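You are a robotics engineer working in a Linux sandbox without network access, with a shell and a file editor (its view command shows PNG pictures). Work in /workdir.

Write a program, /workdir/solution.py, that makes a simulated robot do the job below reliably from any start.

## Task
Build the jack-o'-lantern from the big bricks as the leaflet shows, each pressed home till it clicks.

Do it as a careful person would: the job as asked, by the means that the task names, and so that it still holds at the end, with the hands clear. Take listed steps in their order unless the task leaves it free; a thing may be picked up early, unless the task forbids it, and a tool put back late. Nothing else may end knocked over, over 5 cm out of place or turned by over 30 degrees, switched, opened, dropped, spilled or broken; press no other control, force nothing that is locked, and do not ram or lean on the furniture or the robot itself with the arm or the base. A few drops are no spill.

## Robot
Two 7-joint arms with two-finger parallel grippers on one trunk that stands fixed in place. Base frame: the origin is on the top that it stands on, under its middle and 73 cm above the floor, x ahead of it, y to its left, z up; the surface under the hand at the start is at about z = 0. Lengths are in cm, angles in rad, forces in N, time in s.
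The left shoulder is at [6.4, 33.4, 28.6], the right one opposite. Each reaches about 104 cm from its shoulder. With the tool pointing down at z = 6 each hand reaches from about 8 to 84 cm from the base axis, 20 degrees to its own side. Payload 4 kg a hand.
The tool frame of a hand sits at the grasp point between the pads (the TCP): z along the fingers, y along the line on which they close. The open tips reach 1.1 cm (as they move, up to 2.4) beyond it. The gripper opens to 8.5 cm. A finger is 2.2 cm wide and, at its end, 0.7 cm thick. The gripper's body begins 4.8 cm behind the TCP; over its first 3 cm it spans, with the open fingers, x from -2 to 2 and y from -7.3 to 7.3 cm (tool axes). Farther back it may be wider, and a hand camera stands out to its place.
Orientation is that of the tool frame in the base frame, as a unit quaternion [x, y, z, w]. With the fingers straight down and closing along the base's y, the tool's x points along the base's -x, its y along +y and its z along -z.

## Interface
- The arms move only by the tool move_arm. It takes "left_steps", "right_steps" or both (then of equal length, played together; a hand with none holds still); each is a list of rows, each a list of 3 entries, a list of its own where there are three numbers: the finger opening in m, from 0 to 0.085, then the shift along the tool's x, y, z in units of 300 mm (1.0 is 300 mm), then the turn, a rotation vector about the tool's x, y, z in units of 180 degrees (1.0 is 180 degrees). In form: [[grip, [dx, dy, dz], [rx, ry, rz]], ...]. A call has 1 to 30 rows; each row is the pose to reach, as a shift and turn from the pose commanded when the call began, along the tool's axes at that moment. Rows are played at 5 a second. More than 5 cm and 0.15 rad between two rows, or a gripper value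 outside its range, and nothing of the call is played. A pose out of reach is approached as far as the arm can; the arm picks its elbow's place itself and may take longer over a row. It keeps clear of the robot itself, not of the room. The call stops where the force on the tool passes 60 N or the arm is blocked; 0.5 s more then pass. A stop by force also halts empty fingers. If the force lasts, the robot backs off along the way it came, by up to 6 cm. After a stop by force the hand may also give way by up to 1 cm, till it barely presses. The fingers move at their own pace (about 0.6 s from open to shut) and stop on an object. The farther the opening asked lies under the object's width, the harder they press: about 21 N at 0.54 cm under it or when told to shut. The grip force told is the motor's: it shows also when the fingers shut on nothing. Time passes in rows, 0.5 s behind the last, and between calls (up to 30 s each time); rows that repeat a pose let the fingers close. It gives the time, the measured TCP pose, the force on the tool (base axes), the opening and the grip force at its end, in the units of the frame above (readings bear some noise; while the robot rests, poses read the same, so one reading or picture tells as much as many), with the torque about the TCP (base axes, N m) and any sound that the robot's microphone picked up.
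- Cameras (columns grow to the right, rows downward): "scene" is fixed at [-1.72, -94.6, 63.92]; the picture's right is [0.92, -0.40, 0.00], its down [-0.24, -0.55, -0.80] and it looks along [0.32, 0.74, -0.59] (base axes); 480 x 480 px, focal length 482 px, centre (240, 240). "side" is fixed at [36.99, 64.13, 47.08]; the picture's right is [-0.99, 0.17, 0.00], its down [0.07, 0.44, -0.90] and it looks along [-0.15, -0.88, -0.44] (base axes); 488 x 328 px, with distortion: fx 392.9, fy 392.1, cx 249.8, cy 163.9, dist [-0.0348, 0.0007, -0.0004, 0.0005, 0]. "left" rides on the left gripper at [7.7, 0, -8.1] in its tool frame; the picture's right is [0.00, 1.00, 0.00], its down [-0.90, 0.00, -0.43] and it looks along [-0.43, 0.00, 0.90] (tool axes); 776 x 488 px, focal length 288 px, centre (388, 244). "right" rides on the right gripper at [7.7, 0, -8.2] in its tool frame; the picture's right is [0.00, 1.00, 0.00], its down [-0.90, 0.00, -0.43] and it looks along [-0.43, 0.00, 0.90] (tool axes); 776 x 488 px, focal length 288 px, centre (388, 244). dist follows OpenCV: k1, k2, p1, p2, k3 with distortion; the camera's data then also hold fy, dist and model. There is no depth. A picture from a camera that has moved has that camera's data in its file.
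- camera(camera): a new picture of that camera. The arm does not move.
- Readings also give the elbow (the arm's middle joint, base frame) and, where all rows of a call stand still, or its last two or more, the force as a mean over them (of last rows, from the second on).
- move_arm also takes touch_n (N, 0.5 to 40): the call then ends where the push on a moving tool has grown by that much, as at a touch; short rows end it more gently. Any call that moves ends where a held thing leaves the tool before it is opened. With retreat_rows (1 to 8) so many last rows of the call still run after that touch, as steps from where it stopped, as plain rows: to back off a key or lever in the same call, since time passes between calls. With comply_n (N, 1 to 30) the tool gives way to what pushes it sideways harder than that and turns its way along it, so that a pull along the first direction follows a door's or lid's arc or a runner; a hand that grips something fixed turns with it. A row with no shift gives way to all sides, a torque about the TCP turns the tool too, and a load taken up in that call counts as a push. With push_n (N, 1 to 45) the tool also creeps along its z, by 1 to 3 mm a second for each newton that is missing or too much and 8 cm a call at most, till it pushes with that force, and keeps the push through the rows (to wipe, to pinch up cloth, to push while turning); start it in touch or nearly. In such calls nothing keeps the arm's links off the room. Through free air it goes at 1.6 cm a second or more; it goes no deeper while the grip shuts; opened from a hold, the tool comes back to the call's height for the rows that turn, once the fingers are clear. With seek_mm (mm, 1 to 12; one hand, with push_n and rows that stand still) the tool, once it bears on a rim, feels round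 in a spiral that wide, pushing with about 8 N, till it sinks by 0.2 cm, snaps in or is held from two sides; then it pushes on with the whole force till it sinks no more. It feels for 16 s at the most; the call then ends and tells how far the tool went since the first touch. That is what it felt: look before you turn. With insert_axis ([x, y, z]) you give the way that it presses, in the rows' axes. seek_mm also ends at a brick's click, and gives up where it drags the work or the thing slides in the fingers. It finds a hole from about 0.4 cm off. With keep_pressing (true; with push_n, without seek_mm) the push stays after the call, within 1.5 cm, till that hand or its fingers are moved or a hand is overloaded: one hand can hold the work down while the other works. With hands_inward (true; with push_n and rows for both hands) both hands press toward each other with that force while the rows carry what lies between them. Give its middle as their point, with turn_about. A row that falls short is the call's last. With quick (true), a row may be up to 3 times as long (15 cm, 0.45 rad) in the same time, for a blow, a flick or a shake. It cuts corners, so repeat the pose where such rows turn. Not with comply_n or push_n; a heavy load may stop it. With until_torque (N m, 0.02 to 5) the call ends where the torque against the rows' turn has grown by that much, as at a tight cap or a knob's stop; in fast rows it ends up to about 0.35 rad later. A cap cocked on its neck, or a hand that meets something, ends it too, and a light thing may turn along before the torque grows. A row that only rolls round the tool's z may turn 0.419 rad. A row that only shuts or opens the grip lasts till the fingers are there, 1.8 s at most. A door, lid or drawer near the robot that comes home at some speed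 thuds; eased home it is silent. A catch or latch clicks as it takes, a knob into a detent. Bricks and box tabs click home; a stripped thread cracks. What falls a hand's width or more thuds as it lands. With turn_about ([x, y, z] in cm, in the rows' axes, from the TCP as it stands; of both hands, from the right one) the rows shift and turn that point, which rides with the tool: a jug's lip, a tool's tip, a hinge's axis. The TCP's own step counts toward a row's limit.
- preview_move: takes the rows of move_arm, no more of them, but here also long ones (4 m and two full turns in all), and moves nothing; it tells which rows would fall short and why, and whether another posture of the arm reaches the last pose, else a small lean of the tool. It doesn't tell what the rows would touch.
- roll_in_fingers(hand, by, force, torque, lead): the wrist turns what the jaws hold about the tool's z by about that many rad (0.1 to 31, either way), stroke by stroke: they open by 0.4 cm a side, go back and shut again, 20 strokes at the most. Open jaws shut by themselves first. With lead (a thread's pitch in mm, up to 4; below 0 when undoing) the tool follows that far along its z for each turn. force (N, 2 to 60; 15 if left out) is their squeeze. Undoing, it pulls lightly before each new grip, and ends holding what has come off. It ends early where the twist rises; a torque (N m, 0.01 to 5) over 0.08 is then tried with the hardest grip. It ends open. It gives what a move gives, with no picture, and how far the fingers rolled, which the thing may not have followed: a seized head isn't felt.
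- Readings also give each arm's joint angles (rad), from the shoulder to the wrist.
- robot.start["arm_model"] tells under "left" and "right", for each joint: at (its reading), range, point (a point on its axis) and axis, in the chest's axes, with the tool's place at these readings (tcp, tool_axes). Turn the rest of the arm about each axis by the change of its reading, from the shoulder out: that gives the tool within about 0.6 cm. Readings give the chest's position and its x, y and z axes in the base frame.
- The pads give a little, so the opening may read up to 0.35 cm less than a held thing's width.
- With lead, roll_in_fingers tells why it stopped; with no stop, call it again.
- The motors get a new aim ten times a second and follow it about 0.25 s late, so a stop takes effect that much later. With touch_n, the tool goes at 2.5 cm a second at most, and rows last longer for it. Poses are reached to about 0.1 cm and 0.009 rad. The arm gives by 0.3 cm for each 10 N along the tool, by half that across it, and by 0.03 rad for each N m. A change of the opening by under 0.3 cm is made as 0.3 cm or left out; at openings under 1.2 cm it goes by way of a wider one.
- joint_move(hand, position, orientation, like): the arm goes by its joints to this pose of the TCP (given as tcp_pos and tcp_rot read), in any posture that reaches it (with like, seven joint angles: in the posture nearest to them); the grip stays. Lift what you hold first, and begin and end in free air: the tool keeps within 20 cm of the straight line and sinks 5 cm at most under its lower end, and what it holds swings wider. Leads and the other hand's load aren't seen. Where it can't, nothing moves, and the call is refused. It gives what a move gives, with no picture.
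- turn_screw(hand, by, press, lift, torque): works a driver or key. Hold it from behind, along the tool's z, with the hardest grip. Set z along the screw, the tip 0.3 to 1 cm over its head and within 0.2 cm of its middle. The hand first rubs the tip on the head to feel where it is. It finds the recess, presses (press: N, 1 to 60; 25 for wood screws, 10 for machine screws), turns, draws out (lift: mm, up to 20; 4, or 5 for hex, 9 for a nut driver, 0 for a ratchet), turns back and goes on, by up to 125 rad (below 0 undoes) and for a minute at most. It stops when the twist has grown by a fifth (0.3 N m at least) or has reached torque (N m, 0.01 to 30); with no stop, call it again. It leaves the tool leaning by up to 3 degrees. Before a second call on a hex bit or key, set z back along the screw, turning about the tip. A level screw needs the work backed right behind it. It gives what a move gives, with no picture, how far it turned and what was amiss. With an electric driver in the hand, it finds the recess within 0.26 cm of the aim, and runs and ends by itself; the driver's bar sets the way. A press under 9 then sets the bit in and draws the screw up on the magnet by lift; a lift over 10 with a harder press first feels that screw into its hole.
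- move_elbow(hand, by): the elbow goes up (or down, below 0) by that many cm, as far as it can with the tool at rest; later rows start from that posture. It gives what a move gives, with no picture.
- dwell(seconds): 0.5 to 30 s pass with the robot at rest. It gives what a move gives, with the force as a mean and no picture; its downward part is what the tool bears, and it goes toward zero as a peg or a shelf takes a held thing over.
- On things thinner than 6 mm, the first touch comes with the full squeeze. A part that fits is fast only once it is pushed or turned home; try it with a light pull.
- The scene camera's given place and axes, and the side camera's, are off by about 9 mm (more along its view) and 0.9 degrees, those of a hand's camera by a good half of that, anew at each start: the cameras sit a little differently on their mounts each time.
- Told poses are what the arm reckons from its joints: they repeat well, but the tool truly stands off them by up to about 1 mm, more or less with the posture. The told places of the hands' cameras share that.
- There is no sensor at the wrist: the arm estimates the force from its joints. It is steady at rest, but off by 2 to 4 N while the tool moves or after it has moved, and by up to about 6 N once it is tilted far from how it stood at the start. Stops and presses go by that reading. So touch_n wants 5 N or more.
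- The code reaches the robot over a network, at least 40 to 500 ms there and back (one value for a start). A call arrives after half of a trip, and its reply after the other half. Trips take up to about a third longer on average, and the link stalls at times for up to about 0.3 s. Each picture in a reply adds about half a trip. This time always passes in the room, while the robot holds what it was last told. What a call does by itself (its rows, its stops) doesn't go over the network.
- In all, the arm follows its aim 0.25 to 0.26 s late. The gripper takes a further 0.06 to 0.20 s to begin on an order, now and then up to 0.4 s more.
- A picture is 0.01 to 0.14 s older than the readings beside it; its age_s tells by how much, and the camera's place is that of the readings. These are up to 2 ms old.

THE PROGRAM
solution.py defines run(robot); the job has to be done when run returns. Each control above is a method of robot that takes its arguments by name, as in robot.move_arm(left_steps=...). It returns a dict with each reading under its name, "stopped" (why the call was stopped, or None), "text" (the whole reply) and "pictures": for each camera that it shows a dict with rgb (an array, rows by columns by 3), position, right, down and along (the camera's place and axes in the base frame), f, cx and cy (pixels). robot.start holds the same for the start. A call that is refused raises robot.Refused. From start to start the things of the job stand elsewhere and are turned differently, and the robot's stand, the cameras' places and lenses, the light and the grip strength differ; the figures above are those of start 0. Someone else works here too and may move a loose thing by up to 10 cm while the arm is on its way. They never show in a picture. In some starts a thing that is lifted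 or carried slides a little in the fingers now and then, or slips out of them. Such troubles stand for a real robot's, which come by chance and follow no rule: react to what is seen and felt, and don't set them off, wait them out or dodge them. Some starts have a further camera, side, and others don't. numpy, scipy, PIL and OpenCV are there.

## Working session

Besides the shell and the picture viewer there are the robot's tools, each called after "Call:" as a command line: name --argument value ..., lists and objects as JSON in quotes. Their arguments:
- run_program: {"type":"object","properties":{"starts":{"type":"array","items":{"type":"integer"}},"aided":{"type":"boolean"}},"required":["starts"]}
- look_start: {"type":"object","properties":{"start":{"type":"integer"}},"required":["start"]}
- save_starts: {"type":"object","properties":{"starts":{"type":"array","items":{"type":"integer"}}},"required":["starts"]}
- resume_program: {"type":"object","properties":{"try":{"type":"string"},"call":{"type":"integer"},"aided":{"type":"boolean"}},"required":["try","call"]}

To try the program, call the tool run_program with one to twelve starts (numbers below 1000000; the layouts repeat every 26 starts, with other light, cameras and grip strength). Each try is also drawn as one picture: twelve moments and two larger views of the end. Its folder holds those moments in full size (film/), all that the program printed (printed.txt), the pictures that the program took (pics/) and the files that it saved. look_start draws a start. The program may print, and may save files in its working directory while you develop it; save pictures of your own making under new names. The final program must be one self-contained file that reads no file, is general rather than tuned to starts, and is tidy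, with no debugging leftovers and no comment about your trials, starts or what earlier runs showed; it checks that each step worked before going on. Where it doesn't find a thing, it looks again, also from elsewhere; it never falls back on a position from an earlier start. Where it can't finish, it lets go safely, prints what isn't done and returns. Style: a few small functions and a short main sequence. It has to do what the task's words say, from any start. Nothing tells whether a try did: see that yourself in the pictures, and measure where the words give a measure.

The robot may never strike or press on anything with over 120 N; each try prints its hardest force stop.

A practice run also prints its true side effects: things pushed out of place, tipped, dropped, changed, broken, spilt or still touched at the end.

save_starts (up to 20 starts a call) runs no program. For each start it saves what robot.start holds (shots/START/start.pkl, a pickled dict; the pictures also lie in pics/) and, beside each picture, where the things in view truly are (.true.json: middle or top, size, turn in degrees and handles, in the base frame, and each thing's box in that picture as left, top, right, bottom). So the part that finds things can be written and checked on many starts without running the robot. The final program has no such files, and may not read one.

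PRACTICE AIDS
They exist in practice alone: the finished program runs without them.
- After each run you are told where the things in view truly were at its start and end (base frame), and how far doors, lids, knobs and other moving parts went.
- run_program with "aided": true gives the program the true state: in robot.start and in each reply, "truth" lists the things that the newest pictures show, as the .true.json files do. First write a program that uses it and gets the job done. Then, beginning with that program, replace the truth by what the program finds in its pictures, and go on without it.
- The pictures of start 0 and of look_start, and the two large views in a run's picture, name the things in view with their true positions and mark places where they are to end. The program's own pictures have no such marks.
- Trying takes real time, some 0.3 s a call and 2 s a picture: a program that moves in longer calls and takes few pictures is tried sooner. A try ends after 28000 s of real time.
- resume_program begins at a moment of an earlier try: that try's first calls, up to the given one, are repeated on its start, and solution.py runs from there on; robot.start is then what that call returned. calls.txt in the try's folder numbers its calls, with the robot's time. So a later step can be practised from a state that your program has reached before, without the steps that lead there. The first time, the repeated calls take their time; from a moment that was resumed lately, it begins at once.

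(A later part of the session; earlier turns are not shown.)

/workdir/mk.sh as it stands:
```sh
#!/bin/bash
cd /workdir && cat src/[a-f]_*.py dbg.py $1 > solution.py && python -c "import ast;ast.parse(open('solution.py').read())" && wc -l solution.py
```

```bash
cd /workdir && cat src/e_plan.py
```

```text
# ---------------------------------------------------------------- planning

Plan = namedtuple("Plan", "cost arm part tcp width hold goal")
Obstacles = namedtuple("Obstacles", "loose solid")
DRAG_OPENING = 2.5
SLANTS = (0, 15, -15, 30, -30, 40, -40, 50, -50, 60, -60)


def obstacles(room, apart=None, later=()):
    """Points on the loose parts, which may be brushed, and on everything that may not."""
    loose = [body for body in room.parts() if body is not apart]
    structure = room.structure() + placed(later, room.site())
    return Obstacles(edge_points(loose), np.vstack([edge_points(structure), room.leaflet, room.posts]))


def pose_cost(arm, room, tcp, openings, things):
    """How awkward it is to come in to this pose along the tool's axis; infinite if it can't be done."""
    cost = max(arm.strain(tcp), arm.strain(backed(tcp, APPROACH)))
    for opening in openings if cost < np.inf else ():
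        boxes = hand_boxes(opening)
        corners = moved(tcp, box_corners(boxes))
        loose = gaps(tcp, boxes, things.loose)
        solid = np.minimum(gaps(tcp, boxes, things.solid), gaps(backed(tcp, APPROACH), boxes, things.solid))
        if (room.above_ground(corners).min(1) < MARGINS / 2).any() or (solid < MARGINS).any() or (loose < 0.05).any():
            return np.inf
        off_end = np.maximum(room.mat[0, 1] - corners[..., 1], corners[..., 1] - room.mat[1, 1])[corners[..., 2] < 13]
        cost += (0.6 - loose).clip(0).max() * 2 + (2 - solid[2:]).clip(0).max() / 4 + off_end.max(initial=3) / 10 - 0.3
    return cost


def travel_cost(arm, tcp):
    away = twist_of(inv(arm.tcp) @ tcp)
    return norm(away[:3]) / 150 + norm(away[3:]) / 600 + 0.15 * min(1, norm(away[:3]) / 10 + norm(away[3:]) / 30)


def building_holds(seat):
    """Tool poses, in the part's frame, that leave the fingers clear of the neighbours and press over the support."""
    shape, outward = seat.shape, np.sign(seat.pose[0, 3] * seat.pose[0, 0])
    best = {ORANGE_1: 0.5, ORANGE_2: -0.35, SLOPE: -0.25}.get(shape, 0) * outward
    slides = [0, -0.8, 0.8] if shape.half[0] > 2 else [0]
    height = (0.65 if shape.height == BRICK else 0.1) + tip_depth(2 * shape.half[1])
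    return [(abs(slide), tool_at((best + slide, 0, height), yaw)) for slide in slides for yaw in (0, 180)]


def seat_holds(arms, room, site, seat):
    """The arms and holds with which a seat can be reached, with their costs."""
    things = Obstacles(np.empty((0, 3)), np.vstack([room.leaflet, room.posts]))
    for arm, (cost, hold) in itertools.product(arms, building_holds(seat)):
        cost += pose_cost(arm, room, site @ seat.pose @ hold, [2 * seat.shape.half[1] + SPARE], things)
        if cost < np.inf:
            yield cost, arm, hold


def building_plans(room, part, holds, later=()):
    """The ways to take a part straight from where it lies to a seat that is reached with these holds."""
    things, width = obstacles(room, part, later), 2 * part.shape.half[1]
    for (cost, arm, hold), turn in itertools.product(holds, np.arange(0, 360, 360 / part.shape.turns)):
        tcp = part.pose @ pose(turn=(0, 0, turn)) @ hold
        if lean_of(part.pose) < 30:
            cost += pose_cost(arm, room, tcp, [width + SPARE, width], things) + travel_cost(arm, tcp)
            if cost < np.inf:
                yield Plan(cost, arm, part, tcp, width, inv(hold), None)


def next_holds(arms, room, shape):
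    """The holds for the next seat of this kind; all of them as long as that seat is out of reach."""
    seat = next(seat for seat in room.to_build() + SEATS if seat.shape is shape)
    return list(seat_holds(arms, room, room.site(), seat)) or [(cost, arm, hold) for arm in arms
                                                               for cost, hold in building_holds(seat)]


def flips_needed(shape, T):
    """How many quarter turns in the fingers it takes to stand a part upright."""
    x, y, z = T[2, :3]
    return 0 if z > 0.7 else 2 if z < -0.7 or shape is SLOPE and abs(y) > 0.7 else 1


def off_ground(room, tcp, width):
    """The pose, raised as far as the fingertips need."""
    tips = moved(tcp, box_corners(hand_boxes(width)[:2]))
    return raised(tcp, max(0, 0.13 - room.above_ground(tips).min()))


def ways_down(part, hold):
    """The faces on which a held part can be put down without getting farther from upright, the best first."""
    ways = [(flips_needed(part.shape, rest), rest) for rest in (UPRIGHT, ON_END, ON_OTHER_END, ON_SIDE, ON_OTHER_SIDE, UPSIDE_DOWN)
            if (rest @ inv(hold))[2, 2] < -0.48 and abs((rest @ inv(hold))[2, 1]) < 0.3]
    return sorted((way for way in ways if way[0] <= flips_needed(part.shape, part.pose)), key=lambda way: way[0])


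def moving_grips(arms, room, part, flips):
    """Grips at any slant on a part that lies in any way, after which it can be left so many flips from upright."""
    shape, at = part
    things, inside = obstacles(room, part), moved(at, shape.middle + shape.extent * lattice(*[np.linspace(-0.9, 0.9, 9)] * 3))
    for axis, sign, pitch, slide in itertools.product((1, 2) if shape is SLOPE else (1, 0, 2), (1, -1), SLANTS, (0, 0.7, -0.7)):
        across, studs = sign * at[:3, axis], STUD_HEIGHT * (axis == 2 and bool(shape.studs))
        width = 2 * shape.extent[axis] + studs
        middle = moved(at, shape.middle + (-0.4 * (shape is SLOPE), 0, studs / 2))
        level = tool_at(middle, heading(across) + 90) @ pose(turn=(-np.degrees(np.arcsin(across[2].clip(-1, 1))), 0, 0))
        aligned = backed(level @ pose((slide, 0, 0), (0, pitch, 0)), tip_depth(width) - 0.35)
        if abs(across[2]) > 0.5 or flips not in dict(ways_down(part, inv(aligned) @ at)):
            continue
        aligned = off_ground(room, aligned, width)
        local = moved(inv(aligned), inside)
        area = ((abs(local[:, 0]) < 1.1) & (local[:, 2] < tip_depth(width))).mean() * 8 * shape.extent.prod() / width
        for arm, roll in itertools.product(arms, (0, 15, -15)) if area > 0.25 else ():
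            tcp = off_ground(room, aligned @ pose((0, 0, 2), (roll, 0, 0)) @ pose((0, 0, -2)), width)
            cost = (pitch / 60) ** 2 + abs(roll) / 15 + abs(slide) / 7 + 0.3 / area + width / 10 + (axis == 2)
            cost += pose_cost(arm, room, tcp, [width + SPARE, width], things) + travel_cost(arm, tcp)
            if cost < np.inf:
                yield Plan(cost, arm, part, tcp, width, inv(aligned) @ at, None)


def free_spots(room, part, keep_clear=()):
    """Places on the mat with room for the fingers round a part, the nearest and roomiest first."""
    (near_edge, low), (far_edge, high) = room.mat
    spots = lattice(np.arange(near_edge + 4, far_edge - 6, 2), np.arange(low + 5, high - 5, 2))
    round_site = moved(room.site(), lattice(np.arange(-11, 12), np.arange(-7, 8), [0]))
    taken = np.vstack([obstacles(room, part).loose, round_site, *keep_clear])
    space = cKDTree(taken[:, :2]).query(spots)[0] - norm(part.shape.half)
    cost = norm(spots - middle_of(part)[:2], axis=1) / 30 + (4 - space).clip(0) / 2
    return [spots[k] for k in np.argsort(cost) if space[k] > 1.5]


def handy(arms, room, part, holds):
    """Whether a part that lay like this could be built in, or else be turned toward upright."""
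    flips = flips_needed(part.shape, part.pose)
    return any(moving_grips(arms, room, part, flips - 1) if flips else building_plans(room, part, holds))


def setting_down(arms, room, plan, flips, spots, holds):
    """The plan with a goal that leaves its part in a handy place, so many flips from upright; None if there is none."""
    arm, part, things = plan.arm, plan.part, obstacles(room, plan.part)
    spots = [xy for xy in spots if norm(xy - arm.shoulder[:2]) < 75
             and any(32 < norm(xy - builder.shoulder[:2]) < 64 for _, builder, _ in holds)]
    for xy, rest in itertools.product(spots[:60], [rest for left, rest in ways_down(part, plan.hold) if left == flips]):
        bodies = [resting(part.shape, pose(turn=(0, 0, yaw)) @ rest, xy, MAT_TOP) for yaw in range(0, 360, 30)]
        goals = [off_ground(room, body.pose @ inv(plan.hold), plan.width) for body in bodies]
        for goal in sorted(goals, key=lambda T: arm.strain(T) + travel_cost(arm, T))[:6]:
            cost = pose_cost(arm, room, goal, [plan.width + SPARE], things)
            if cost < 1 and handy(arms, room, Body(part.shape, goal @ plan.hold), holds):
                return plan._replace(cost=plan.cost + cost, goal=goal)
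    return None


def moving_plan(arms, room, part, keep_clear=()):
    """A good way to take a part and put it down somewhere better; None if there is none."""
    spots, holds = free_spots(room, part, keep_clear), next_holds(arms, room, part.shape)
    for flips in range(flips_needed(part.shape, part.pose) + 1):
        grips = sorted(moving_grips(arms, room, part, flips), key=lambda plan: plan.cost)[:25]
        plans = filter(None, (setting_down(arms, room, plan, flips, spots, holds) for plan in grips))
        best = min(itertools.islice(plans, 3), key=lambda plan: plan.cost, default=None)
        if best:
            return best
    return None


def levelled(site):
    return pose((*site[:2, 3], MAT_TOP), (0, 0, heading(site[:3, 0])))


def good_site(arms, room, site, margin):
    """Whether the plate lies flat, bears a push on the whole wall, and has all seats in easy reach."""
    footprint = moved(site, lattice((-6.4, 6.4), (-1.6, 1.6), [0]))
    if lean_of(site) > 2 or room.inside_mat(footprint[:, :2]).min() < 0.5 + 5 * margin:
        return False
    return all(any(cost < 1.3 - margin for cost, _, _ in seat_holds(arms, room, site, seat)) for seat in SEATS)


def swept(site, shift):
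    """Points on the ground that the plate passes over."""
    area = moved(site, lattice(np.linspace(-8, 8, 17), np.linspace(-4.8, 4.8, 11), [0]))
    return np.vstack([area + shift * share for share in np.linspace(0.2, 1, 5)])


def lying_on(room, area):
    tree = cKDTree(area[:, :2])
    return [part for part in room.parts() if tree.query(edge_points([part])[:, :2])[0].min() < 0.8]


def plate_shift(arms, room):
    """The shortest way to a good site that crosses the fewest parts."""
    site = levelled(room.site())
    shifts = [shift for shift in lattice(np.arange(-20, 21, 2.0), np.arange(-20, 21, 2.0), [0])
              if room.inside_mat(moved(pose(shift) @ site, BASE.outline)[:, :2]).min() > 0.5]
    for shift in sorted(shifts, key=lambda shift: norm(shift) + 5 * len(lying_on(room, swept(site, shift)))):
        if good_site(arms, room, pose(shift) @ site, 0.6):
            return shift
    raise Stuck("there is no place to build")


def dragging_plans(arms, room, shift):
    """Ways to set two fingertips between the plate's studs, where it lies over the mat, and to draw it along."""
    things, site = Obstacles(obstacles(room).loose, np.vstack([room.leaflet, room.posts])), room.site()
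    for arm, spot, yaw, pitch in itertools.product(arms, lattice(np.arange(-4, 5), np.arange(-2, 3)) * PITCH,
                                                   range(0, 360, 90), (0, 25, -25, 40, -40)):
        tips = site @ tool_at((*spot, PLATE + 1.1 * abs(np.sin(np.radians(pitch)))), yaw)
        under = moved(tips, lattice([0], (-PITCH, PITCH), [0]))
        depth = room.inside_mat(under[:, :2]).min()
        if depth < -1 or (abs(moved(inv(site), under)[:, :2]) > BASE.half - 1).any():
            continue
        tcp = backed(tool_at(tips[:3, 3], heading(tips[:3, 0])) @ pose(turn=(0, pitch, 0)), tip_depth(DRAG_OPENING))
        cost = (pitch / 40) ** 2 + max(0, 2 - depth) + norm(spot) / 8
        cost += sum(pose_cost(arm, room, raised(pose(shift * share) @ tcp, 0.3), [DRAG_OPENING], things) for share in (0, 1))
        if cost < np.inf:
            yield Plan(cost, arm, None, tcp, DRAG_OPENING, None, pose(shift) @ tcp)


def viewpoints(arm, room, point, distances):
    """Tool poses from which the camera has the point in the open part of its picture."""
    things = obstacles(room)
    for yaw, pitch, roll, distance in itertools.product(range(0, 360, 30), (0, -20, 20, -40), (0, -20, 20), distances):
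        tcp = tool_at(point, yaw) @ pose(turn=(roll, pitch, 0)) @ pose((-3.5, 0, -distance))
        if arm.strain(tcp) < 0.6 and gaps(tcp, hand_boxes(WIDE), np.vstack(things)).min() > 3:
            eye = moved(tcp, np.array([7.7, 0, -8]))
            if eye[2] - point[2] > 0.75 * norm(eye - point):
                yield tcp


def most_different(poses, first, count):
    chosen = [first]
    for _ in range(min(count, len(poses))):
        chosen.append(max(poses, key=lambda T: min(norm(twist_of(inv(other) @ T) * (2, 2, 2, 1, 1, 0.5)) for other in chosen)))
    return chosen[1:]


def route(arm, room, goal):
    """A path to the goal that is raised wherever the hand, or what it holds, would come near anything."""
    things, boxes = obstacles(room), arm.boxes()
    points = np.vstack([things.loose, edge_points(room.structure()), room.leaflet])
    top = edge_points(room.structure())[:, 2].max()

    def lift_for(tcp):
        floor = max(4, top + 0.5) if norm(tcp[:2, 3] - room.site()[:2, 3]) < 20 else 4
        for lift in np.arange(0, 30):
            at = raised(tcp, lift)
            if gaps(at, boxes, points).min() > 1.5 and moved(at, box_corners(boxes))[..., 2].min() > floor:
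                return lift
        return 0

    path = arm.sweep(goal)
    lifts = [lift_for(tcp) for tcp in path]
    lifts = [max(lifts[max(0, k - 1):k + 2]) for k in range(len(path))]
    return [raised(tcp, lift) for tcp, lift in zip(path, lifts)] + [goal]
```

```bash
cd /workdir && cat src/f_job.py
```

```text
# ---------------------------------------------------------------- the job

NUDGES = [(-0.04, 0.02), (-0.1, 0.02), (-0.04, 0.07), (0.02, 0.02), (-0.04, -0.04), (-0.15, 0.02), (0.08, 0.02)]
HOME = 0.16  # a part that is less than this over its seat is on the studs


class Job:
    def __init__(self, robot):
        self.link = Link(robot)
        self.arms = [Arm(self.link, robot.start, side) for side in ("left", "right")]
        self.active = self.arms[0]
        self.room = None

    # Moving and looking

    def move(self, arm, goal):
        self.active = arm
        arm.follow(route(arm, self.room, goal) if self.room else arm.sweep(goal))

    def park(self, arm):
        goal = tool_at((20, 68 * arm.sign, 28), 60 * arm.sign)
        if norm(arm.tcp[:3, 3] - goal[:3, 3]) > 3:
            self.move(arm, goal)

    def go(self, arm, goal):
        """Takes one hand to a pose, with the other one out of its way."""
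        self.park(self.arms[arm.side == "left"])
        self.move(arm, goal)

    def overview(self, x):
        for arm, y in itertools.product(self.arms, (64, 50, 36, 22, 8)):
            self.go(arm, tool_at((x, y * arm.sign, 24), 90 * arm.sign))
            yield arm, arm.look()

    def views_of(self, arm, point, count):
        """Pictures of a point from sides that differ as much as possible."""
        places = most_different(list(viewpoints(arm, self.room, point, (13, 20))), arm.tcp, count)
        for tcp in sorted(places, key=lambda T: wrapped(yaw_and_tilt(T)[0] - heading(arm.span(T)))):
            arm.grip = arm.grip if arm.load else WIDE
            self.go(arm, tcp)
            yield arm.look()

    def look_at(self, point, count):
        arm = min(self.arms, key=lambda arm: (not arm.load, abs(norm(point[:2] - arm.shoulder[:2]) - 40)))
        views = list(self.views_of(arm, np.append(point[:2], MAT_TOP), count))
        for view in views:
            self.room.update(view)
        return views

    def search(self, shape):
        """Looks over the table, patch by patch, until a part of this kind is found."""
        (near_edge, low), (far_edge, high) = self.room.mat
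        patches = lattice(np.linspace(near_edge - 6, far_edge - 4, 3), np.linspace(low, high, 6))
        for patch in sorted(patches, key=lambda patch: norm(patch - self.active.tcp[:2, 3])):
            self.look_at(patch, 2)
            if self.room.knows(shape):
                return
        raise Stuck(f"no {shape.name} was found")

    def find_site(self):
        self.room.set_site(self.room.site(), 0)
        self.look_at(self.room.site()[:3, 3], 2)
        if not self.room.knows(BASE):
            self.search(BASE)

    def calibrate(self, arm):
        views = list(self.views_of(arm, self.room.site()[:3, 3], 6))
        for _ in range(2):
            mount = camera_mount(self.room, views)
            if mount is not None:
                arm.mount = mount
            for view in views:
                view.remount(arm.mount)
        return views

    def get_ready(self):
        """Finds the mat and the base plate, calibrates the cameras on the plate, then finds the parts."""
        for arm in self.arms:
            arm.follow([raised(arm.tcp, 34 - arm.tcp[2, 3])])
            arm.follow(arm.sweep(tool_at((26, 60 * arm.sign, 34), 60 * arm.sign)))
        pictures = []
        for x in (32, 38, 27):
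            pictures += self.overview(x)
            views = [view for _, view in pictures]
            room = Room(views, self.arms[0].posts)
            for view in views:
                room.update(view, shapes=[BASE])
            if room.knows(BASE):
                break
        else:
            raise Stuck("the base plate was not found")
        self.room = room
        close_views = [view for arm in self.arms[::-1] for view in self.calibrate(arm)]
        for arm, view in pictures:
            view.remount(arm.mount)
        self.room = Room(views, self.arms[0].posts)
        self.room.set_site(room.site(), 0)
        for view in views + close_views:
            self.room.update(view)
        log('found', [f"{b.shape.name} {middle_of(b).round(1)} {lean_of(b.pose):.0f}" for b, _ in self.room.sightings], self.room.mat.ravel()) #dbg

    # Taking and putting down

    def fetch(self, choose):
        """Takes a part by the chosen plan once a close look has confirmed that plan. Without a plan it does nothing."""
        plan = choose()
        for _ in range(8):
            if plan is None:
                return None
            arm = plan.arm
            arm.grip = plan.width + SPARE
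            self.go(arm, backed(plan.tcp, APPROACH))
            view = arm.look()
            self.room.forget(plan.part)
            self.room.update(view, middle_of(plan.part))
            self.room.recognise(view, plan.part)
            if not any(overlap(part, plan.part) for part in self.room.parts()):
                raise Blocked(f"the {plan.part.shape.name} is no longer where it was")
            seen, plan = plan, choose()
            if plan and plan.arm is arm and plan.width == seen.width and near(plan.tcp, seen.tcp, 1.5, 20):
                self.take(plan)
                return plan
        raise Blocked("no way to take a part was confirmed")

    def take(self, plan):
        arm = plan.arm
        log('take', plan.part.shape.name, middle_of(plan.part).round(1), arm.side, 'move' if plan.goal is not None else '', f'tilt {180 - lean_of(plan.tcp):.0f} lean {lean_of(plan.part.pose):.0f} cost {plan.cost:.1f}') #dbg
        arm.follow([backed(plan.tcp, 3.5)])
        if arm.feel(plan.tcp, 8) or not near(arm.tcp, plan.tcp, 0.3, 2):
            arm.barred.append(plan.tcp)
            raise Blocked("a finger touched something")
        arm.jaws(plan.width - SQUEEZE)
        self.room.forget(plan.part)
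        if abs(arm.opening - plan.width) > 0.4:
            raise Blocked(f"the jaws did not close on the {plan.part.shape.name}")
        arm.load = Body(plan.part.shape, plan.hold)
        arm.follow([raised(arm.tcp, 3)], 1.5)
        view = arm.look()
        if plan.goal is None:
            shape, at = likeliest(Body(plan.part.shape, arm.tcp @ arm.load.pose), view)
            arm.load = Body(shape, inv(arm.tcp) @ at)
            if shape is not plan.part.shape or not near(plan.hold, arm.load.pose, 0.5, 6):
                raise Blocked(f"the hand does not hold a {plan.part.shape.name} as planned")

    def let_go(self, arm):
        arm.jaws(arm.opening + 0.9)
        arm.load = None
        arm.follow([backed(arm.tcp, 4)], 1.5)

    def set_down(self, arm, place):
        """Lowers the held part to this pose, or until it touches, and leaves it there."""
        self.go(arm, raised(place @ inv(arm.load.pose), 2.5))
        arm.look()
        arm.feel(raised(off_ground(self.room, place @ inv(arm.load.pose), arm.opening), -0.05))
        log('  set down', (arm.tcp @ arm.load.pose)[:3, 3].round(2), round(lean_of(place))) #dbg
        self.room.note(Body(arm.load.shape, place), 1)
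        self.let_go(arm)

    def put_away(self, arm):
        room, (shape, hold) = self.room, arm.load
        plan = Plan(0, arm, Body(shape, arm.tcp @ hold), arm.tcp, arm.opening, hold, None)
        for flips in range(3):
            found = setting_down(self.arms, room, plan, flips, free_spots(room, plan.part), next_holds(self.arms, room, shape))
            if found:
                return self.set_down(arm, found.goal @ hold)
        raise Stuck(f"there is no room to put the {shape.name} down")

    def moving_plan(self, parts, keep_clear=()):
        nearest = sorted(parts, key=lambda part: norm(middle_of(part) - self.active.tcp[:3, 3]))
        return next(filter(None, (moving_plan(self.arms, self.room, part, keep_clear) for part in nearest)), None)

    def clear(self, in_the_way, keep_clear=()):
        """Moves away those of the parts in the way that can be taken."""
        for _ in range(len(in_the_way()) + 2):
            plan = self.fetch(lambda: self.moving_plan(in_the_way(), keep_clear))
            if plan is None:
                return
            self.set_down(plan.arm, plan.goal @ plan.hold)

    # The site

    def drag_plate(self, shift):
        for share in (1, 0.6, 0.3):
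            plan = min(dragging_plans(self.arms, self.room, shift * share), key=lambda plan: plan.cost, default=None)
            if plan:
                break
        else:
            raise Stuck("the base plate is out of reach")
        arm = plan.arm
        log('drag', shift, share, arm.side, plan.tcp[:3, 3].round(1), f'tilt {180 - lean_of(plan.tcp):.0f} cost {plan.cost:.1f}') #dbg
        arm.grip = plan.width
        self.go(arm, backed(plan.tcp, APPROACH))
        arm.follow([raised(plan.tcp, 1.5)])
        if not arm.feel(raised(plan.tcp, -1)) or arm.tcp[2, 3] < plan.tcp[2, 3] - 0.45:
            self.room.set_site(self.room.site(), 0)
            raise Blocked("the fingertips missed the base plate")
        log('  touch', arm.tcp[:3, 3].round(2), arm.force) #dbg
        start = raised(arm.tcp, -0.3)
        arm.play(arm.steps([start, pose(shift * share) @ start], 1.2)[:30])
        log('  dragged', arm.tcp[:3, 3].round(2), arm.force) #dbg
        arm.follow([raised(arm.tcp, 5)], 1.5)
        self.room.set_site(pose(shift * share) @ levelled(self.room.site()))
        self.find_site()

    def crowding(self):
        """The parts near the site that the hand could not take from beside the finished wall."""
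        room = self.room
        return [part for part in room.parts() if norm(middle_of(part) - room.site()[:3, 3]) < 15
                and not any(building_plans(room, part, next_holds(self.arms, room, part.shape),
                                           SEATS[:max(k for k, seat in enumerate(SEATS) if seat.shape is part.shape)]))]

    def prepare_site(self):
        room = self.room
        for _ in range(5):
            log('site', room.site()[:3, 3].round(1), round(heading(room.site()[:3, 0])), round(lean_of(room.site()), 1)) #dbg
            if good_site(self.arms, room, room.site(), 0):
                return self.clear(self.crowding)
            shift = plate_shift(self.arms, room)
            area = swept(room.site(), shift)
            self.clear(lambda: lying_on(room, area), [area])
            self.drag_plate(shift)
        raise Stuck("the base plate could not be brought to a good place")

    # Building

    def plan_for(self, seat):
        """The best plan toward filling a seat: with a part as it lies, else by moving it, else by moving its neighbours."""
        room = self.room
        parts, holds = room.parts(seat.shape), list(seat_holds(self.arms, room, room.site(), seat))
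        plans = [plan for part in parts for plan in building_plans(room, part, holds)]
        if plans:
            return min(plans, key=lambda plan: plan.cost)
        around = [middle_of(part) + radius * AROUND for part in parts for radius in (3, 6)]
        return self.moving_plan(parts) or parts and self.moving_plan(lying_on(room, np.vstack(around)), around) or None

    def line_up(self, plan, seat):
        """Finds the held part and the structure in one picture; returns the tool pose that would seat the part.

        None means that the structure does not stand on the mat where it stood.
        """
        arm, room, view = plan.arm, self.room, plan.arm.look()
        guesses = [levelled(room.site()) @ pose(PITCH * way) for way in (np.zeros(3), *AROUND[::2])]
        best = max((fit(room.group(), guess, [view], (1, 1, 0.15, 0.4, 0.4, 5)) for guess in guesses),
                   key=lambda result: result.found - result.missing)
        log('  site', twist_of(inv(levelled(room.site())) @ best.pose).round(2), round(best.share, 2), best.found) #dbg
        if best.share < 0.6 or best.pose[2, 3] > MAT_TOP + 0.2:
            return None
        if not arm.sure or not near(plan.hold, arm.load.pose, 0.5, 6):
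            raise Blocked(f"the {seat.shape.name} has slid in the fingers")
        room.set_site(best.pose)
        return best.pose @ seat.pose @ inv(arm.load.pose)

    def bring(self, plan, seat):
        """Carries the part to just over its seat, coming down a little away from its neighbours."""
        arm, room = plan.arm, self.room
        self.go(arm, raised(room.site() @ seat.pose @ inv(plan.hold), 3.6))
        beside = [other.pose[0, 3] for other in room.built if other.pose[2, 3] == seat.pose[2, 3]]
        away = pose(0.2 * room.site()[:3, 0] * (np.sign(seat.pose[0, 3] - beside[0]) if beside else 0))
        goal = self.line_up(plan, seat)
        if goal is not None:
            arm.follow([away @ raised(goal, 3)])
            if arm.feel(away @ raised(goal, 0.8)):
                raise Blocked("something is in the way over the seat")
            goal = self.line_up(plan, seat)
        if goal is None:
            room.set_site(room.site(), 0)
            raise Blocked("the structure is not where it was")
        return goal

    def clicked(self, count, height):
        """Whether so many joints have clicked. A click while the part is still at a height over its seat isn't its own."""
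        self.link.joints = min(self.link.joints, count - (height > HOME))
        return self.link.joints == count

    def sink(self, plan, seat, goal):
        """Pushes the part onto the studs; where it rests on their tops, lifts it and tries a little to one side."""
        arm, count = plan.arm, len(self.room.built) + 1
        for nudge in NUDGES:
            goal = goal @ pose((*nudge, 0))
            arm.play([raised(goal, height) for height in (0.65, 0.65, 0.54, 0.43, 0.43, 0.32, 0.32, 0.21, 0.1)])
            log('  down', nudge, twist_of(inv(goal) @ arm.tcp).round(2), round(arm.force, 1), self.link.joints) #dbg
            for force in (11, 17) if studs_under(seat) > 2 else (11,):
                height = arm.tcp[2, 3] - goal[2, 3]
                if not self.clicked(count, height) and abs(height) < 0.6:
                    arm.push(force)
                    log('  push', force, twist_of(inv(goal) @ arm.tcp).round(2), round(arm.force, 1), self.link.joints) #dbg
            low, height = arm.tcp, arm.tcp[2, 3] - goal[2, 3]
            if self.clicked(count, height) or abs(height) < HOME:
                return
            if height < -0.6:
                self.room.set_site(self.room.site(), 0)
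                raise Blocked(f"the {seat.shape.name} met no studs")
            arm.follow([raised(goal, 0.8)], 0.3)
            goal = self.line_up(plan, seat)
            if goal is None:  # The structure has come along, so the part grips its studs.
                log('  came along') #dbg
                return arm.follow([low], 0.2)
        raise Blocked(f"the {seat.shape.name} did not go onto the studs")

    def press(self, seat):
        """Presses on a part with the fingertips, harder and harder, until it clicks; tells whether it is on its seat."""
        room, home = self.room, self.room.site() @ seat.pose
        holds = [(cost + 3 * travel_cost(arm, home @ hold), arm, home @ hold)
                 for cost, arm, hold in seat_holds(self.arms, room, room.site(), seat)]
        if not holds:
            raise Blocked(f"the {seat.shape.name} is out of reach")
        _, arm, top = min(holds, key=lambda hold: hold[0])
        arm.grip = 0.9
        top[2, 3] = moved(home, seat.shape.outline)[:, 2].max() + tip_depth(arm.grip)
        self.go(arm, raised(top, 2.2))
        arm.feel(raised(top, 0.1))
        for force in np.linspace(8, min(45, 8 * studs_under(seat)), 5)[[1, 2, 3, 4, 4]]:
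            arm.push(force)
            height = arm.tcp[2, 3] - top[2, 3]
            log('  press', force, seat.shape.name, twist_of(inv(top) @ arm.tcp).round(2), round(arm.force, 1), self.link.joints) #dbg
            if self.clicked(len(room.built), height) or abs(height) > 0.6:
                break
        arm.play(arm.steps([raised(top, 3)], 1.5))
        return -0.6 < height < 0.3

    def firm_up(self):
        """As long as a click is missing, presses on the topmost parts, the newest first."""
        built = self.room.built
        for seat in topmost(built)[::-1]:
            if self.link.joints < len(built) and not self.press(seat):
                built.remove(seat)
                raise Blocked(f"the {seat.shape.name} is not on its seat")
        if self.link.joints < len(built): log('TROUBLE no click', self.link.joints, len(built)) #dbg
        self.link.joints = len(built)

    def add(self, seat):
        for _ in range(12):
            plan = self.fetch(lambda: self.plan_for(seat))
            if plan is None:
                self.search(seat.shape)
            elif plan.goal is not None:
                self.set_down(plan.arm, plan.goal @ plan.hold)
            else:
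                break
        else:
            raise Stuck(f"no {seat.shape.name} could be taken")
        self.sink(plan, seat, self.bring(plan, seat))
        self.room.built.append(seat)
        self.let_go(plan.arm)

    def build(self, seats):
        """Fills those of the seats that are empty and sees to it that every part has clicked."""
        self.firm_up()
        for seat in seats:
            if seat not in self.room.built:
                self.add(seat)
                self.firm_up()
                log('BUILT', len(self.room.built)) #dbg

    def inspect(self):
        """Looks at the finished structure from three sides and puts back a topmost part that has come off."""
        self.build(SEATS)
        views = self.look_at(self.room.site()[:3, 3], 3)
        log('inspect', [int(self.room.evidence(views, seat)) for seat in SEATS]) #dbg
        for seat in SEATS[::-1]:
            if self.room.evidence(views, seat) < -20:
                trouble = Blocked if seat in topmost(self.room.built) else Stuck
                self.room.built.remove(seat)
                raise trouble(f"the {seat.shape.name} is not on its seat")

    # Trouble

    def back_off(self):
        """Frees the hand that was last at work."""
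        arm = self.active
        if arm.load and arm.lost_load():
            arm.load = None
        if not arm.load:
            arm.jaws(arm.opening + 0.9)
        arm.play(arm.steps([raised(backed(arm.tcp, 3), 2)], 1.5))

    def insist(self, step, *arguments):
        """Tries a step; after a mishap, looks at the place anew, empties the hand and tries again."""
        trouble = None
        for arm in self.arms:
            arm.barred = []
        for _ in range(8):
            try:
                if trouble:
                    spot = self.active.tcp[:3, 3]
                    self.back_off()
                    self.look_at(spot, 2)
                    if not self.room.knows(BASE):
                        self.find_site()
                    for arm in self.arms:
                        if arm.load:
                            self.put_away(arm)
                return step(*arguments)
            except Blocked as blocked:
                trouble = blocked
                log('TROUBLE', trouble, self.active.tcp[:3, 3].round(1)) #dbg
        raise Stuck(trouble)

    def withdraw(self):
        """Leaves both hands empty and clear of the work."""
        with contextlib.suppress(Blocked, Stuck):
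            self.back_off()
            if self.active.load:
                self.put_away(self.active)
        for arm in self.arms:
            with contextlib.suppress(Blocked):
                while arm.load and arm.tcp[2, 3] > 3 and not arm.feel(raised(arm.aim, -2)):
                    pass
                if arm.load:
                    self.let_go(arm)
                self.park(arm)


def run(robot):
    job = Job(robot)
    try:
        job.get_ready()
        job.insist(job.prepare_site)
        for count in range(len(SEATS)):
            job.insist(job.build, SEATS[:count + 1])
        job.insist(job.inspect)
        print("Done: all parts are in place and have clicked home.")
    except (Blocked, Stuck) as trouble:
        left = job.room.to_build() if job.room else SEATS
        print(f"Not done, as {trouble}. Still to be built: {', '.join(seat.shape.name for seat in left)}.")
    job.withdraw()
```

```bash
cd /workdir && cat stray.py t33.py t34.py t35.py ol.py dbg.py
```

```text
CELL = 0.3


def tumbles(shape):
    """The part's different orientations with its x or its y axis level."""
    turns = [pose(turn=(0, 0, yaw)) @ pose(turn=roll * axis) for axis in np.eye(3)[:1 if shape.turns == 4 else 2]
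             for roll in np.arange(0, 181 if shape.turns > 1 else 360, 22.5) if roll % 180 for yaw in range(0, 360, 15)]
    return turns + [pose(turn=(0, 0, yaw)) @ face for face in (UPRIGHT, UPSIDE_DOWN) for yaw in range(0, 360 // shape.turns, 15)]


def inside(body, points):
    return (moved(inv(body.pose), points) @ body.shape.planes[:, :3].T + body.shape.planes[:, 3]).max(1) < 0


def stray_votes(room, views, colour, cells):
    """For each cell, the pictures that show an unexplained patch of this colour there, less those that rule it out."""
    votes, known = np.zeros(len(cells)), room.parts() + room.structure()
    for view in views:
        mask = next(mask for colours, mask in view.colour_masks().items() if colour in colours)
        image = np.where(mask, 1, -2).astype(np.float32)
        for body in known:
            patch = painted(mask.shape, silhouette(view, body), 2)
            same = {body.shape.colour, colour} in ({colour}, {"black", "brown"})
            image[patch & (same | ~mask & (body.shape is not BASE))] = 0
        shown = view.shows(cells)
        u, v = view.project(cells[shown]).round().astype(int).T
        votes[shown] += image[v, u]
    return votes


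def find_stray(room, views, spot, shapes):
    t=time.time()
    origin, size = np.array([spot[0] - 15, spot[1] - 15, -0.6]), (100, 100, 64)
    cells = origin + CELL * lattice(*map(np.arange, size))
    solid = np.any([inside(body, cells) for body in room.parts() + room.structure()] + [room.above_ground(cells) < 0], axis=0)
    floor = np.where(solid, cells[:, 2] + CELL, 0).reshape(size).max(2)
    votes = np.where(solid, 0, stray_votes(room, views, shapes[0].colour, cells)).reshape(size)
    low = cells[:, 2].reshape(size) < ndimage.maximum_filter(floor, 5)[..., None] + 3
    smooth = ndimage.gaussian_filter((votes * low).clip(0), 0.8 / CELL)
    peak = np.array(np.unravel_index(smooth.argmax(), size))
    if smooth.max() < 0.25:
        return None
    places = peak[:2] + lattice(*[np.arange(-6, 7)] * 2)
    guesses = []
    t1=time.time()
    for shape in shapes:
        points = shape.extent * lattice(*[np.linspace(-0.9, 0.9, 5)] * 3)
        points = points[inside(Body(shape, pose(-shape.middle)), points)]
        ranked = []
        for turn in tumbles(shape):
            offsets = moved(turn, np.vstack([points, shape.outline - shape.middle]))
            i, j = (places[:, None] + (offsets[:, :2] / CELL).round().astype(int)).clip(0, size[0] - 1).T
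            height = (floor[i, j] - offsets[:, 2:]).max(0)
            k = ((height + offsets[:, 2:] - origin[2]) / CELL).round().astype(int).clip(0, size[2] - 1)
            cover = votes[i, j, k][:len(points)].sum(0)
            best = cover.argmax()
            ranked.append((cover[best] + BIAS*abs(cover[best])*(abs(turn[2,:3]).max()>0.99), pose((*(origin[:2] + CELL * places[best]), height[best])) @ turn @ pose(-shape.middle)))
        guesses += [Body(shape, at) for _, at in sorted(ranked, key=lambda guess: -guess[0])[:KEEP]]
    results = []
    t2=time.time()
    for shape, at in guesses:
        result = fit([Body(shape, np.eye(4))], at, views, (0.7, 0.7, 0.7, 12, 12, 12))
        body = Body(shape, result.pose)
        results.append((result.found - result.missing + 4 * sum(hole_votes(view, body) for view in views), result.share, body))
    rank = max(range(len(results)), key=lambda k: results[k][0])
    print('   peak', (origin + CELL * peak).round(1), round(smooth.max(), 2), 'ranks', [k for k,r in enumerate(results) if r[0]>0.9*results[rank][0]], [round(s) for s, _, b in sorted(results, key=lambda r: -r[0])[:4]], f'{t1-t:.0f} {t2-t1:.0f} {time.time()-t2:.0f}s')
    return results[rank]
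from ol import *
import sys
def sets(run):
    out=[]; cc=cam_calls(run)
    for l in open(f'/workdir/runs/{run}/log.txt'):
        c=int(l[1:l.index(']')])
        if 'DROP' in l: a,name=c,l.split('DROP ')[1].split(' [')[0]
        if 'VIEWS' in l: out.append((name,[k for k in cc if a<k<=c]))
    return out
if __name__=='__main__':
    ims=[]
    for run in sys.argv[1:]:
      for name,calls in sets(run)[-1:]:
        for c in calls:
            job,arm,view=view_at(run,c)
            im=crop(view,(job.room.site()@pose((0,0,3)))[:3,3],15,380)
            cv2.putText(im,f'{c} {name}',(5,20),0,0.6,(255,0,0),2); ims.append(im)
    sheet(ims,5,'a.png')
from t33 import *
from scipy import ndimage
KEEP=100; BIAS=0
exec(open('/workdir/stray.py').read())
ims=[]
for run in sys.argv[1:]:
    found=[]
    for name,calls in sets(run):
        views=[]
        for c in calls:
            job,arm,view=view_at(run,c); views.append(view)
        room=job.room
        best=fit(room.group(),room.site(),views,(1,1,.1,.3,.3,3)); room.set_site(best.pose)
        keep=[]
        for b in found:
            r=fit([Body(b.shape,np.eye(4))],b.pose,views,(.3,.3,.3,5,5,5))
            if r.share>0.55: keep.append(Body(b.shape,r.pose))
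            else:
                r=find_stray(room,views,room.site()[:3,3],[b.shape]); print('  again',b.shape.name,r and r[:2])
                if r and r[1]>0.55: keep.append(r[2])
        found=keep
        for b in found: room.note(b,100)
        for v in views: v.blockers+= [(s.planes,at) for s,at in room.structure()+room.parts()]
        t=time.time()
        colour=SH[name].colour
        r=find_stray(room,views,room.site()[:3,3],[SH[name]])
        print(run,name,'->',r and (round(r[0]),round(r[1],2),r[2].shape.name,middle_of(r[2]).round(1),round(lean_of(r[2].pose))),f'{time.time()-t:.0f}s')
        if r and r[1]>0.5: found.append(r[2])
        p=middle_of(r[2]) if r else room.site()[:3,3]
        for v in views:
            ims.append(crop(v,p,4.5 if r else 15,190,bodies=[r[2]] if r else []))
            cv2.putText(ims[-1],name,(3,14),0,0.45,(255,255,255),1)
sheet(ims,10,'a.png')
from t33 import *
def rect(view,T,n=400,r=2.0):
    g=np.linspace(-r,r,n); P=np.stack([*np.meshgrid(g,g),np.zeros((n,n))],-1)
    im=cv2.remap(view.raw,view.project(moved(T,P)).astype(np.float32),None,cv2.INTER_CUBIC)
    im=(255*(im/255.)**0.55).astype(np.uint8)
    for x in np.arange(-2,2.01,0.2):
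        p=int((x+r)/2/r*(n-1)); cv2.line(im,(p,n//2-(8 if abs(x-round(x))<.01 else 3)),(p,n//2),(0,255,255),1)
    return im
ims=[]
run='033_start141'; name,calls=sets(run)[-1]
views=[view_at(run,c)[2] for c in calls]
job=view_at(run,calls[0])[0]
best=None
for yaw in range(0,90,10):
    b=resting(STALK,pose(turn=(0,0,yaw))@DOWN,(27.6,12.1),0.9)
    r=fit([Body(STALK,np.eye(4))],b.pose,views,(.7,.7,.7,5,5,12))
    if best is None or r.found-r.missing>best.found-best.missing: best=r
print(best.share)
ims+=[rect(v,best.pose) for v in views[1:]]
# the tile
best=None
for v in views:
    job.room.update(v)
print([(b.shape.name,middle_of(b).round(1),round(lean_of(b.pose)),round(q,1)) for b,q in job.room.sightings])
t=[b for b in job.room.parts(TILE)]
for b in t[-1:]:
    r=fit([Body(TILE,np.eye(4))],resting(TILE,pose(turn=(0,0,heading(b.pose[:3,0])))@DOWN,middle_of(b)[:2],0.9).pose,views,(.7,.7,.7,5,5,12)); print(r.share)
    ims+=[rect(v,r.pose) for v in views[1:]]
sheet(ims,4,'a.png')
# offline: from ol import *; job = load('026_start112', 441)
import os, time
os.chdir('/workdir/tmp')
exec(open('/workdir/solution.py').read())
def log(*a): print(*a)
class Fake:
    start = pickle.load(open('/workdir/shots/0/start.pkl', 'rb'))
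def load(name, call):
    job = Job(Fake); st = states(name); call = min(call, max(st)); restore(job, st[call])
    for a in job.arms: a.aim = a.tcp; a.wrist_roll = wrapped(yaw_and_tilt(a.tcp)[0] - heading(a.span(a.tcp)))
    return job
def show(p):
    if p is None: return print(None)
    print(p.part and p.part.shape.name, p.arm.side, f'cost {p.cost:.2f} width {p.width:.1f} tcp', p.tcp[:3,3].round(1), f'tilt {180-lean_of(p.tcp):.0f}',
          '' if p.goal is None else f'-> {p.goal[:3,3].round(1)} tilt {180-lean_of(p.goal):.0f}' + ('' if p.hold is None else f' lean {lean_of(p.goal @ p.hold):.0f}'))
import json
from PIL import Image
def cam_calls(name):
    """call number -> picture path"""
    calls = [int(l.split()[0]) for l in open(f'/workdir/runs/{name}/calls.txt') if l.split()[-1] == 'camera']
    pics = sorted(glob.glob(f'/workdir/runs/{name}/pics/*.png'), key=lambda p: int(os.path.basename(p).split('_')[0]))
    pics = [p for p in pics if not os.path.basename(p).startswith('000_')]
    calls = calls[len(calls) - len(pics):]
    return dict(zip(calls, pics))
def picture(path):
    d = json.load(open(path[:-4] + '.json')); d['rgb'] = np.array(Image.open(path).convert('RGB')); return d
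def view_at(name, call):
    """(job before the picture, arm, view)"""
    job = load(name, call - 1); path = cam_calls(name)[call]
    arm = job.arms['right' in os.path.basename(path)]
    view = View(picture(path), arm.mount, [(box_planes(box), arm.tcp) for box in hand_boxes(arm.opening)[:-2]])
    view.raw = picture(path)['rgb']
    return job, arm, view
def crop(view, point, size=3.2, out=300, bodies=()):
    c = view.project(np.array(point, float)); r = size * view.scale_at(np.array(point, float)); k = out / (2 * r)
    M = np.array([[k, 0, out / 2 - k * c[0]], [0, k, out / 2 - k * c[1]]])
    im = cv2.warpAffine(getattr(view, "raw", view.rgb.astype(np.uint8)), M, (out, out), flags=cv2.INTER_CUBIC)
    for b in bodies:
        P = edge_points([b]); P = P[view.shows(P, solids=[(b.shape.planes, b.pose)])]
        for p in (view.project(P) - c) * k + out / 2: cv2.circle(im, tuple(p.round().astype(int)), 1, (0, 255, 255), -1)
    return im
def sheet(ims, cols, path):
    while len(ims) % cols: ims.append(np.zeros_like(ims[0]))
    Image.fromarray(np.vstack([np.hstack(ims[i:i + cols]) for i in range(0, len(ims), cols)])).save(path)

# ---- dev only
import pickle, os, glob
np.set_printoptions(suppress=True, linewidth=200)
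SH = {s.name: s for s in [BASE, *KINDS]}
CALLS = [0]; JOB = []; STATES = {}; CLOCK = [0]
LOG = open('log.txt', 'w', buffering=1)
def log(*a): print(f'[{CALLS[0]}]', *a, file=LOG)
def state(job):
    r = job.room
    return dict(arms=[(a.mount, a.grip, a.load and (a.load.shape.name, a.load.pose), a.tcp, a.opening) for a in job.arms],
                room=r and (r.mat, [(b.shape.name, b.pose, q) for b, q in r.sightings], [SEATS.index(s) for s in r.built], r.bearing))
def restore(job, st):
    global find_mat
    for a, (m, g, l, tcp, op) in zip(job.arms, st['arms']):
        a.mount, a.grip, a.load, a.tcp, a.opening = m, g, l and Body(SH[l[0]], l[1]), tcp, op
    if st['room']:
        mat, S, n, bearing = st['room']
        old = find_mat; find_mat = lambda v: mat; job.room = Room([], job.arms[0].posts); find_mat = old
        job.room.sightings = [Sighting(Body(SH[k], P), q) for k, P, q in S]; job.room.built = SEATS[:n] if isinstance(n, int) else [SEATS[k] for k in n]; job.link.joints = len(job.room.built); job.room.bearing = bearing
class Spy:
    def __init__(s, robot): s.r = robot; s.start = robot.start; s.Refused = robot.Refused
    def __getattr__(s, name):
        def call(**k):
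            if JOB:
                with open('states.pkl', 'ab') as f: pickle.dump((CALLS[0], name, state(JOB[-1])), f)
            CALLS[0] += 1
            r = getattr(s.r, name)(**k)
            if r.get('stopped') and not k.get('touch_n'): log('STOPPED', r['stopped'])
            for l in r['text'].split('\n'):
                if l.startswith('heard'): log('  sound' if l == 'heard: click' else 'HEARD', l)
            return r
        return call
def states(run):
    out = {}
    with open(f'/workdir/runs/{run}/states.pkl', 'rb') as f:
        try:
            while True:
                n, name, st = pickle.load(f); st['next'] = name; out[n] = st
        except EOFError: return out
_init = Job.__init__
def init(self, robot):
    _init(self, robot); JOB.append(self)
Job.__init__ = init
_run = run
def run(robot):
    try: _run(Spy(robot))
    finally:
        with open('states.pkl', 'ab') as f: pickle.dump((99999, 'end', state(JOB[-1])), f)
def resume(robot, name, call):
    robot = Spy(robot); start = robot.start
    robot.start = {**pickle.load(open('/workdir/shots/0/start.pkl', 'rb')), **start}
    job = Job(robot); restore(job, states(name)[call]); CALLS[0] = call
    for a in job.arms: a.read(start); a.aim = a.tcp
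    return job
```

```bash
cd /workdir && ./mk.sh && cat sm.sh && cat exp3.py && ls runs | tail -20
```

```text
1556 solution.py
#!/bin/bash
# short view of logs: only the unusual lines
for d in $(ls -d /workdir/runs/$1*); do echo == $(basename $d) built $(grep -c BUILT $d/log.txt) calls $(wc -l < $d/calls.txt) retries $(grep 'down (' $d/log.txt | grep -vc 'down (0, 0)');
grep 'TROUBLE\|HEARD\|\] drag\|short\|search' $d/log.txt | cut -c1-${2:-130}; done

def run(robot):
    job = resume(robot, '031_start141', CALL)
    rng = np.random.default_rng(SEED)
    room = job.room
    for k in rng.permutation(len(room.to_build()))[:5]:
        seat = room.to_build()[k]
        try:
            plan = job.fetch(lambda: job.plan_for(seat))
            if plan is None: continue
            arm = plan.arm
            top = edge_points(room.structure())[:, 2].max()
            at = room.site() @ pose((rng.uniform(-6, 6), rng.normal(0, 1.8), 0))
            tcp = tool_at((*at[:2, 3], top + 3 + rng.uniform(1.5, 4)), heading(arm.span(at)) + rng.uniform(-90, 90))
            job.go(arm, tcp)
            arm.jaws(6); arm.load = None
            arm.follow([raised(arm.tcp, 6)])
            log('DROP', seat.shape.name, (inv(room.site()) @ tcp)[:3, 3].round(1))
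            for v in job.views_of(arm, room.site()[:3, 3], 5): pass
            log('VIEWS')
        except Blocked as b:
            log('TROUBLE', b); job.back_off(); job.active.load = None
    with open('states.pkl', 'ab') as f: pickle.dump((99999, 'end', state(JOB[-1])), f)
029_start117
029_start118
029_start124
030_start131
030_start132
030_start134
030_start135
030_start136
030_start137
031_start139
031_start140
031_start141
031_start142
031_start145
031_start146
031_start147
031_start148
032_start141
033_start141
034_start141
```

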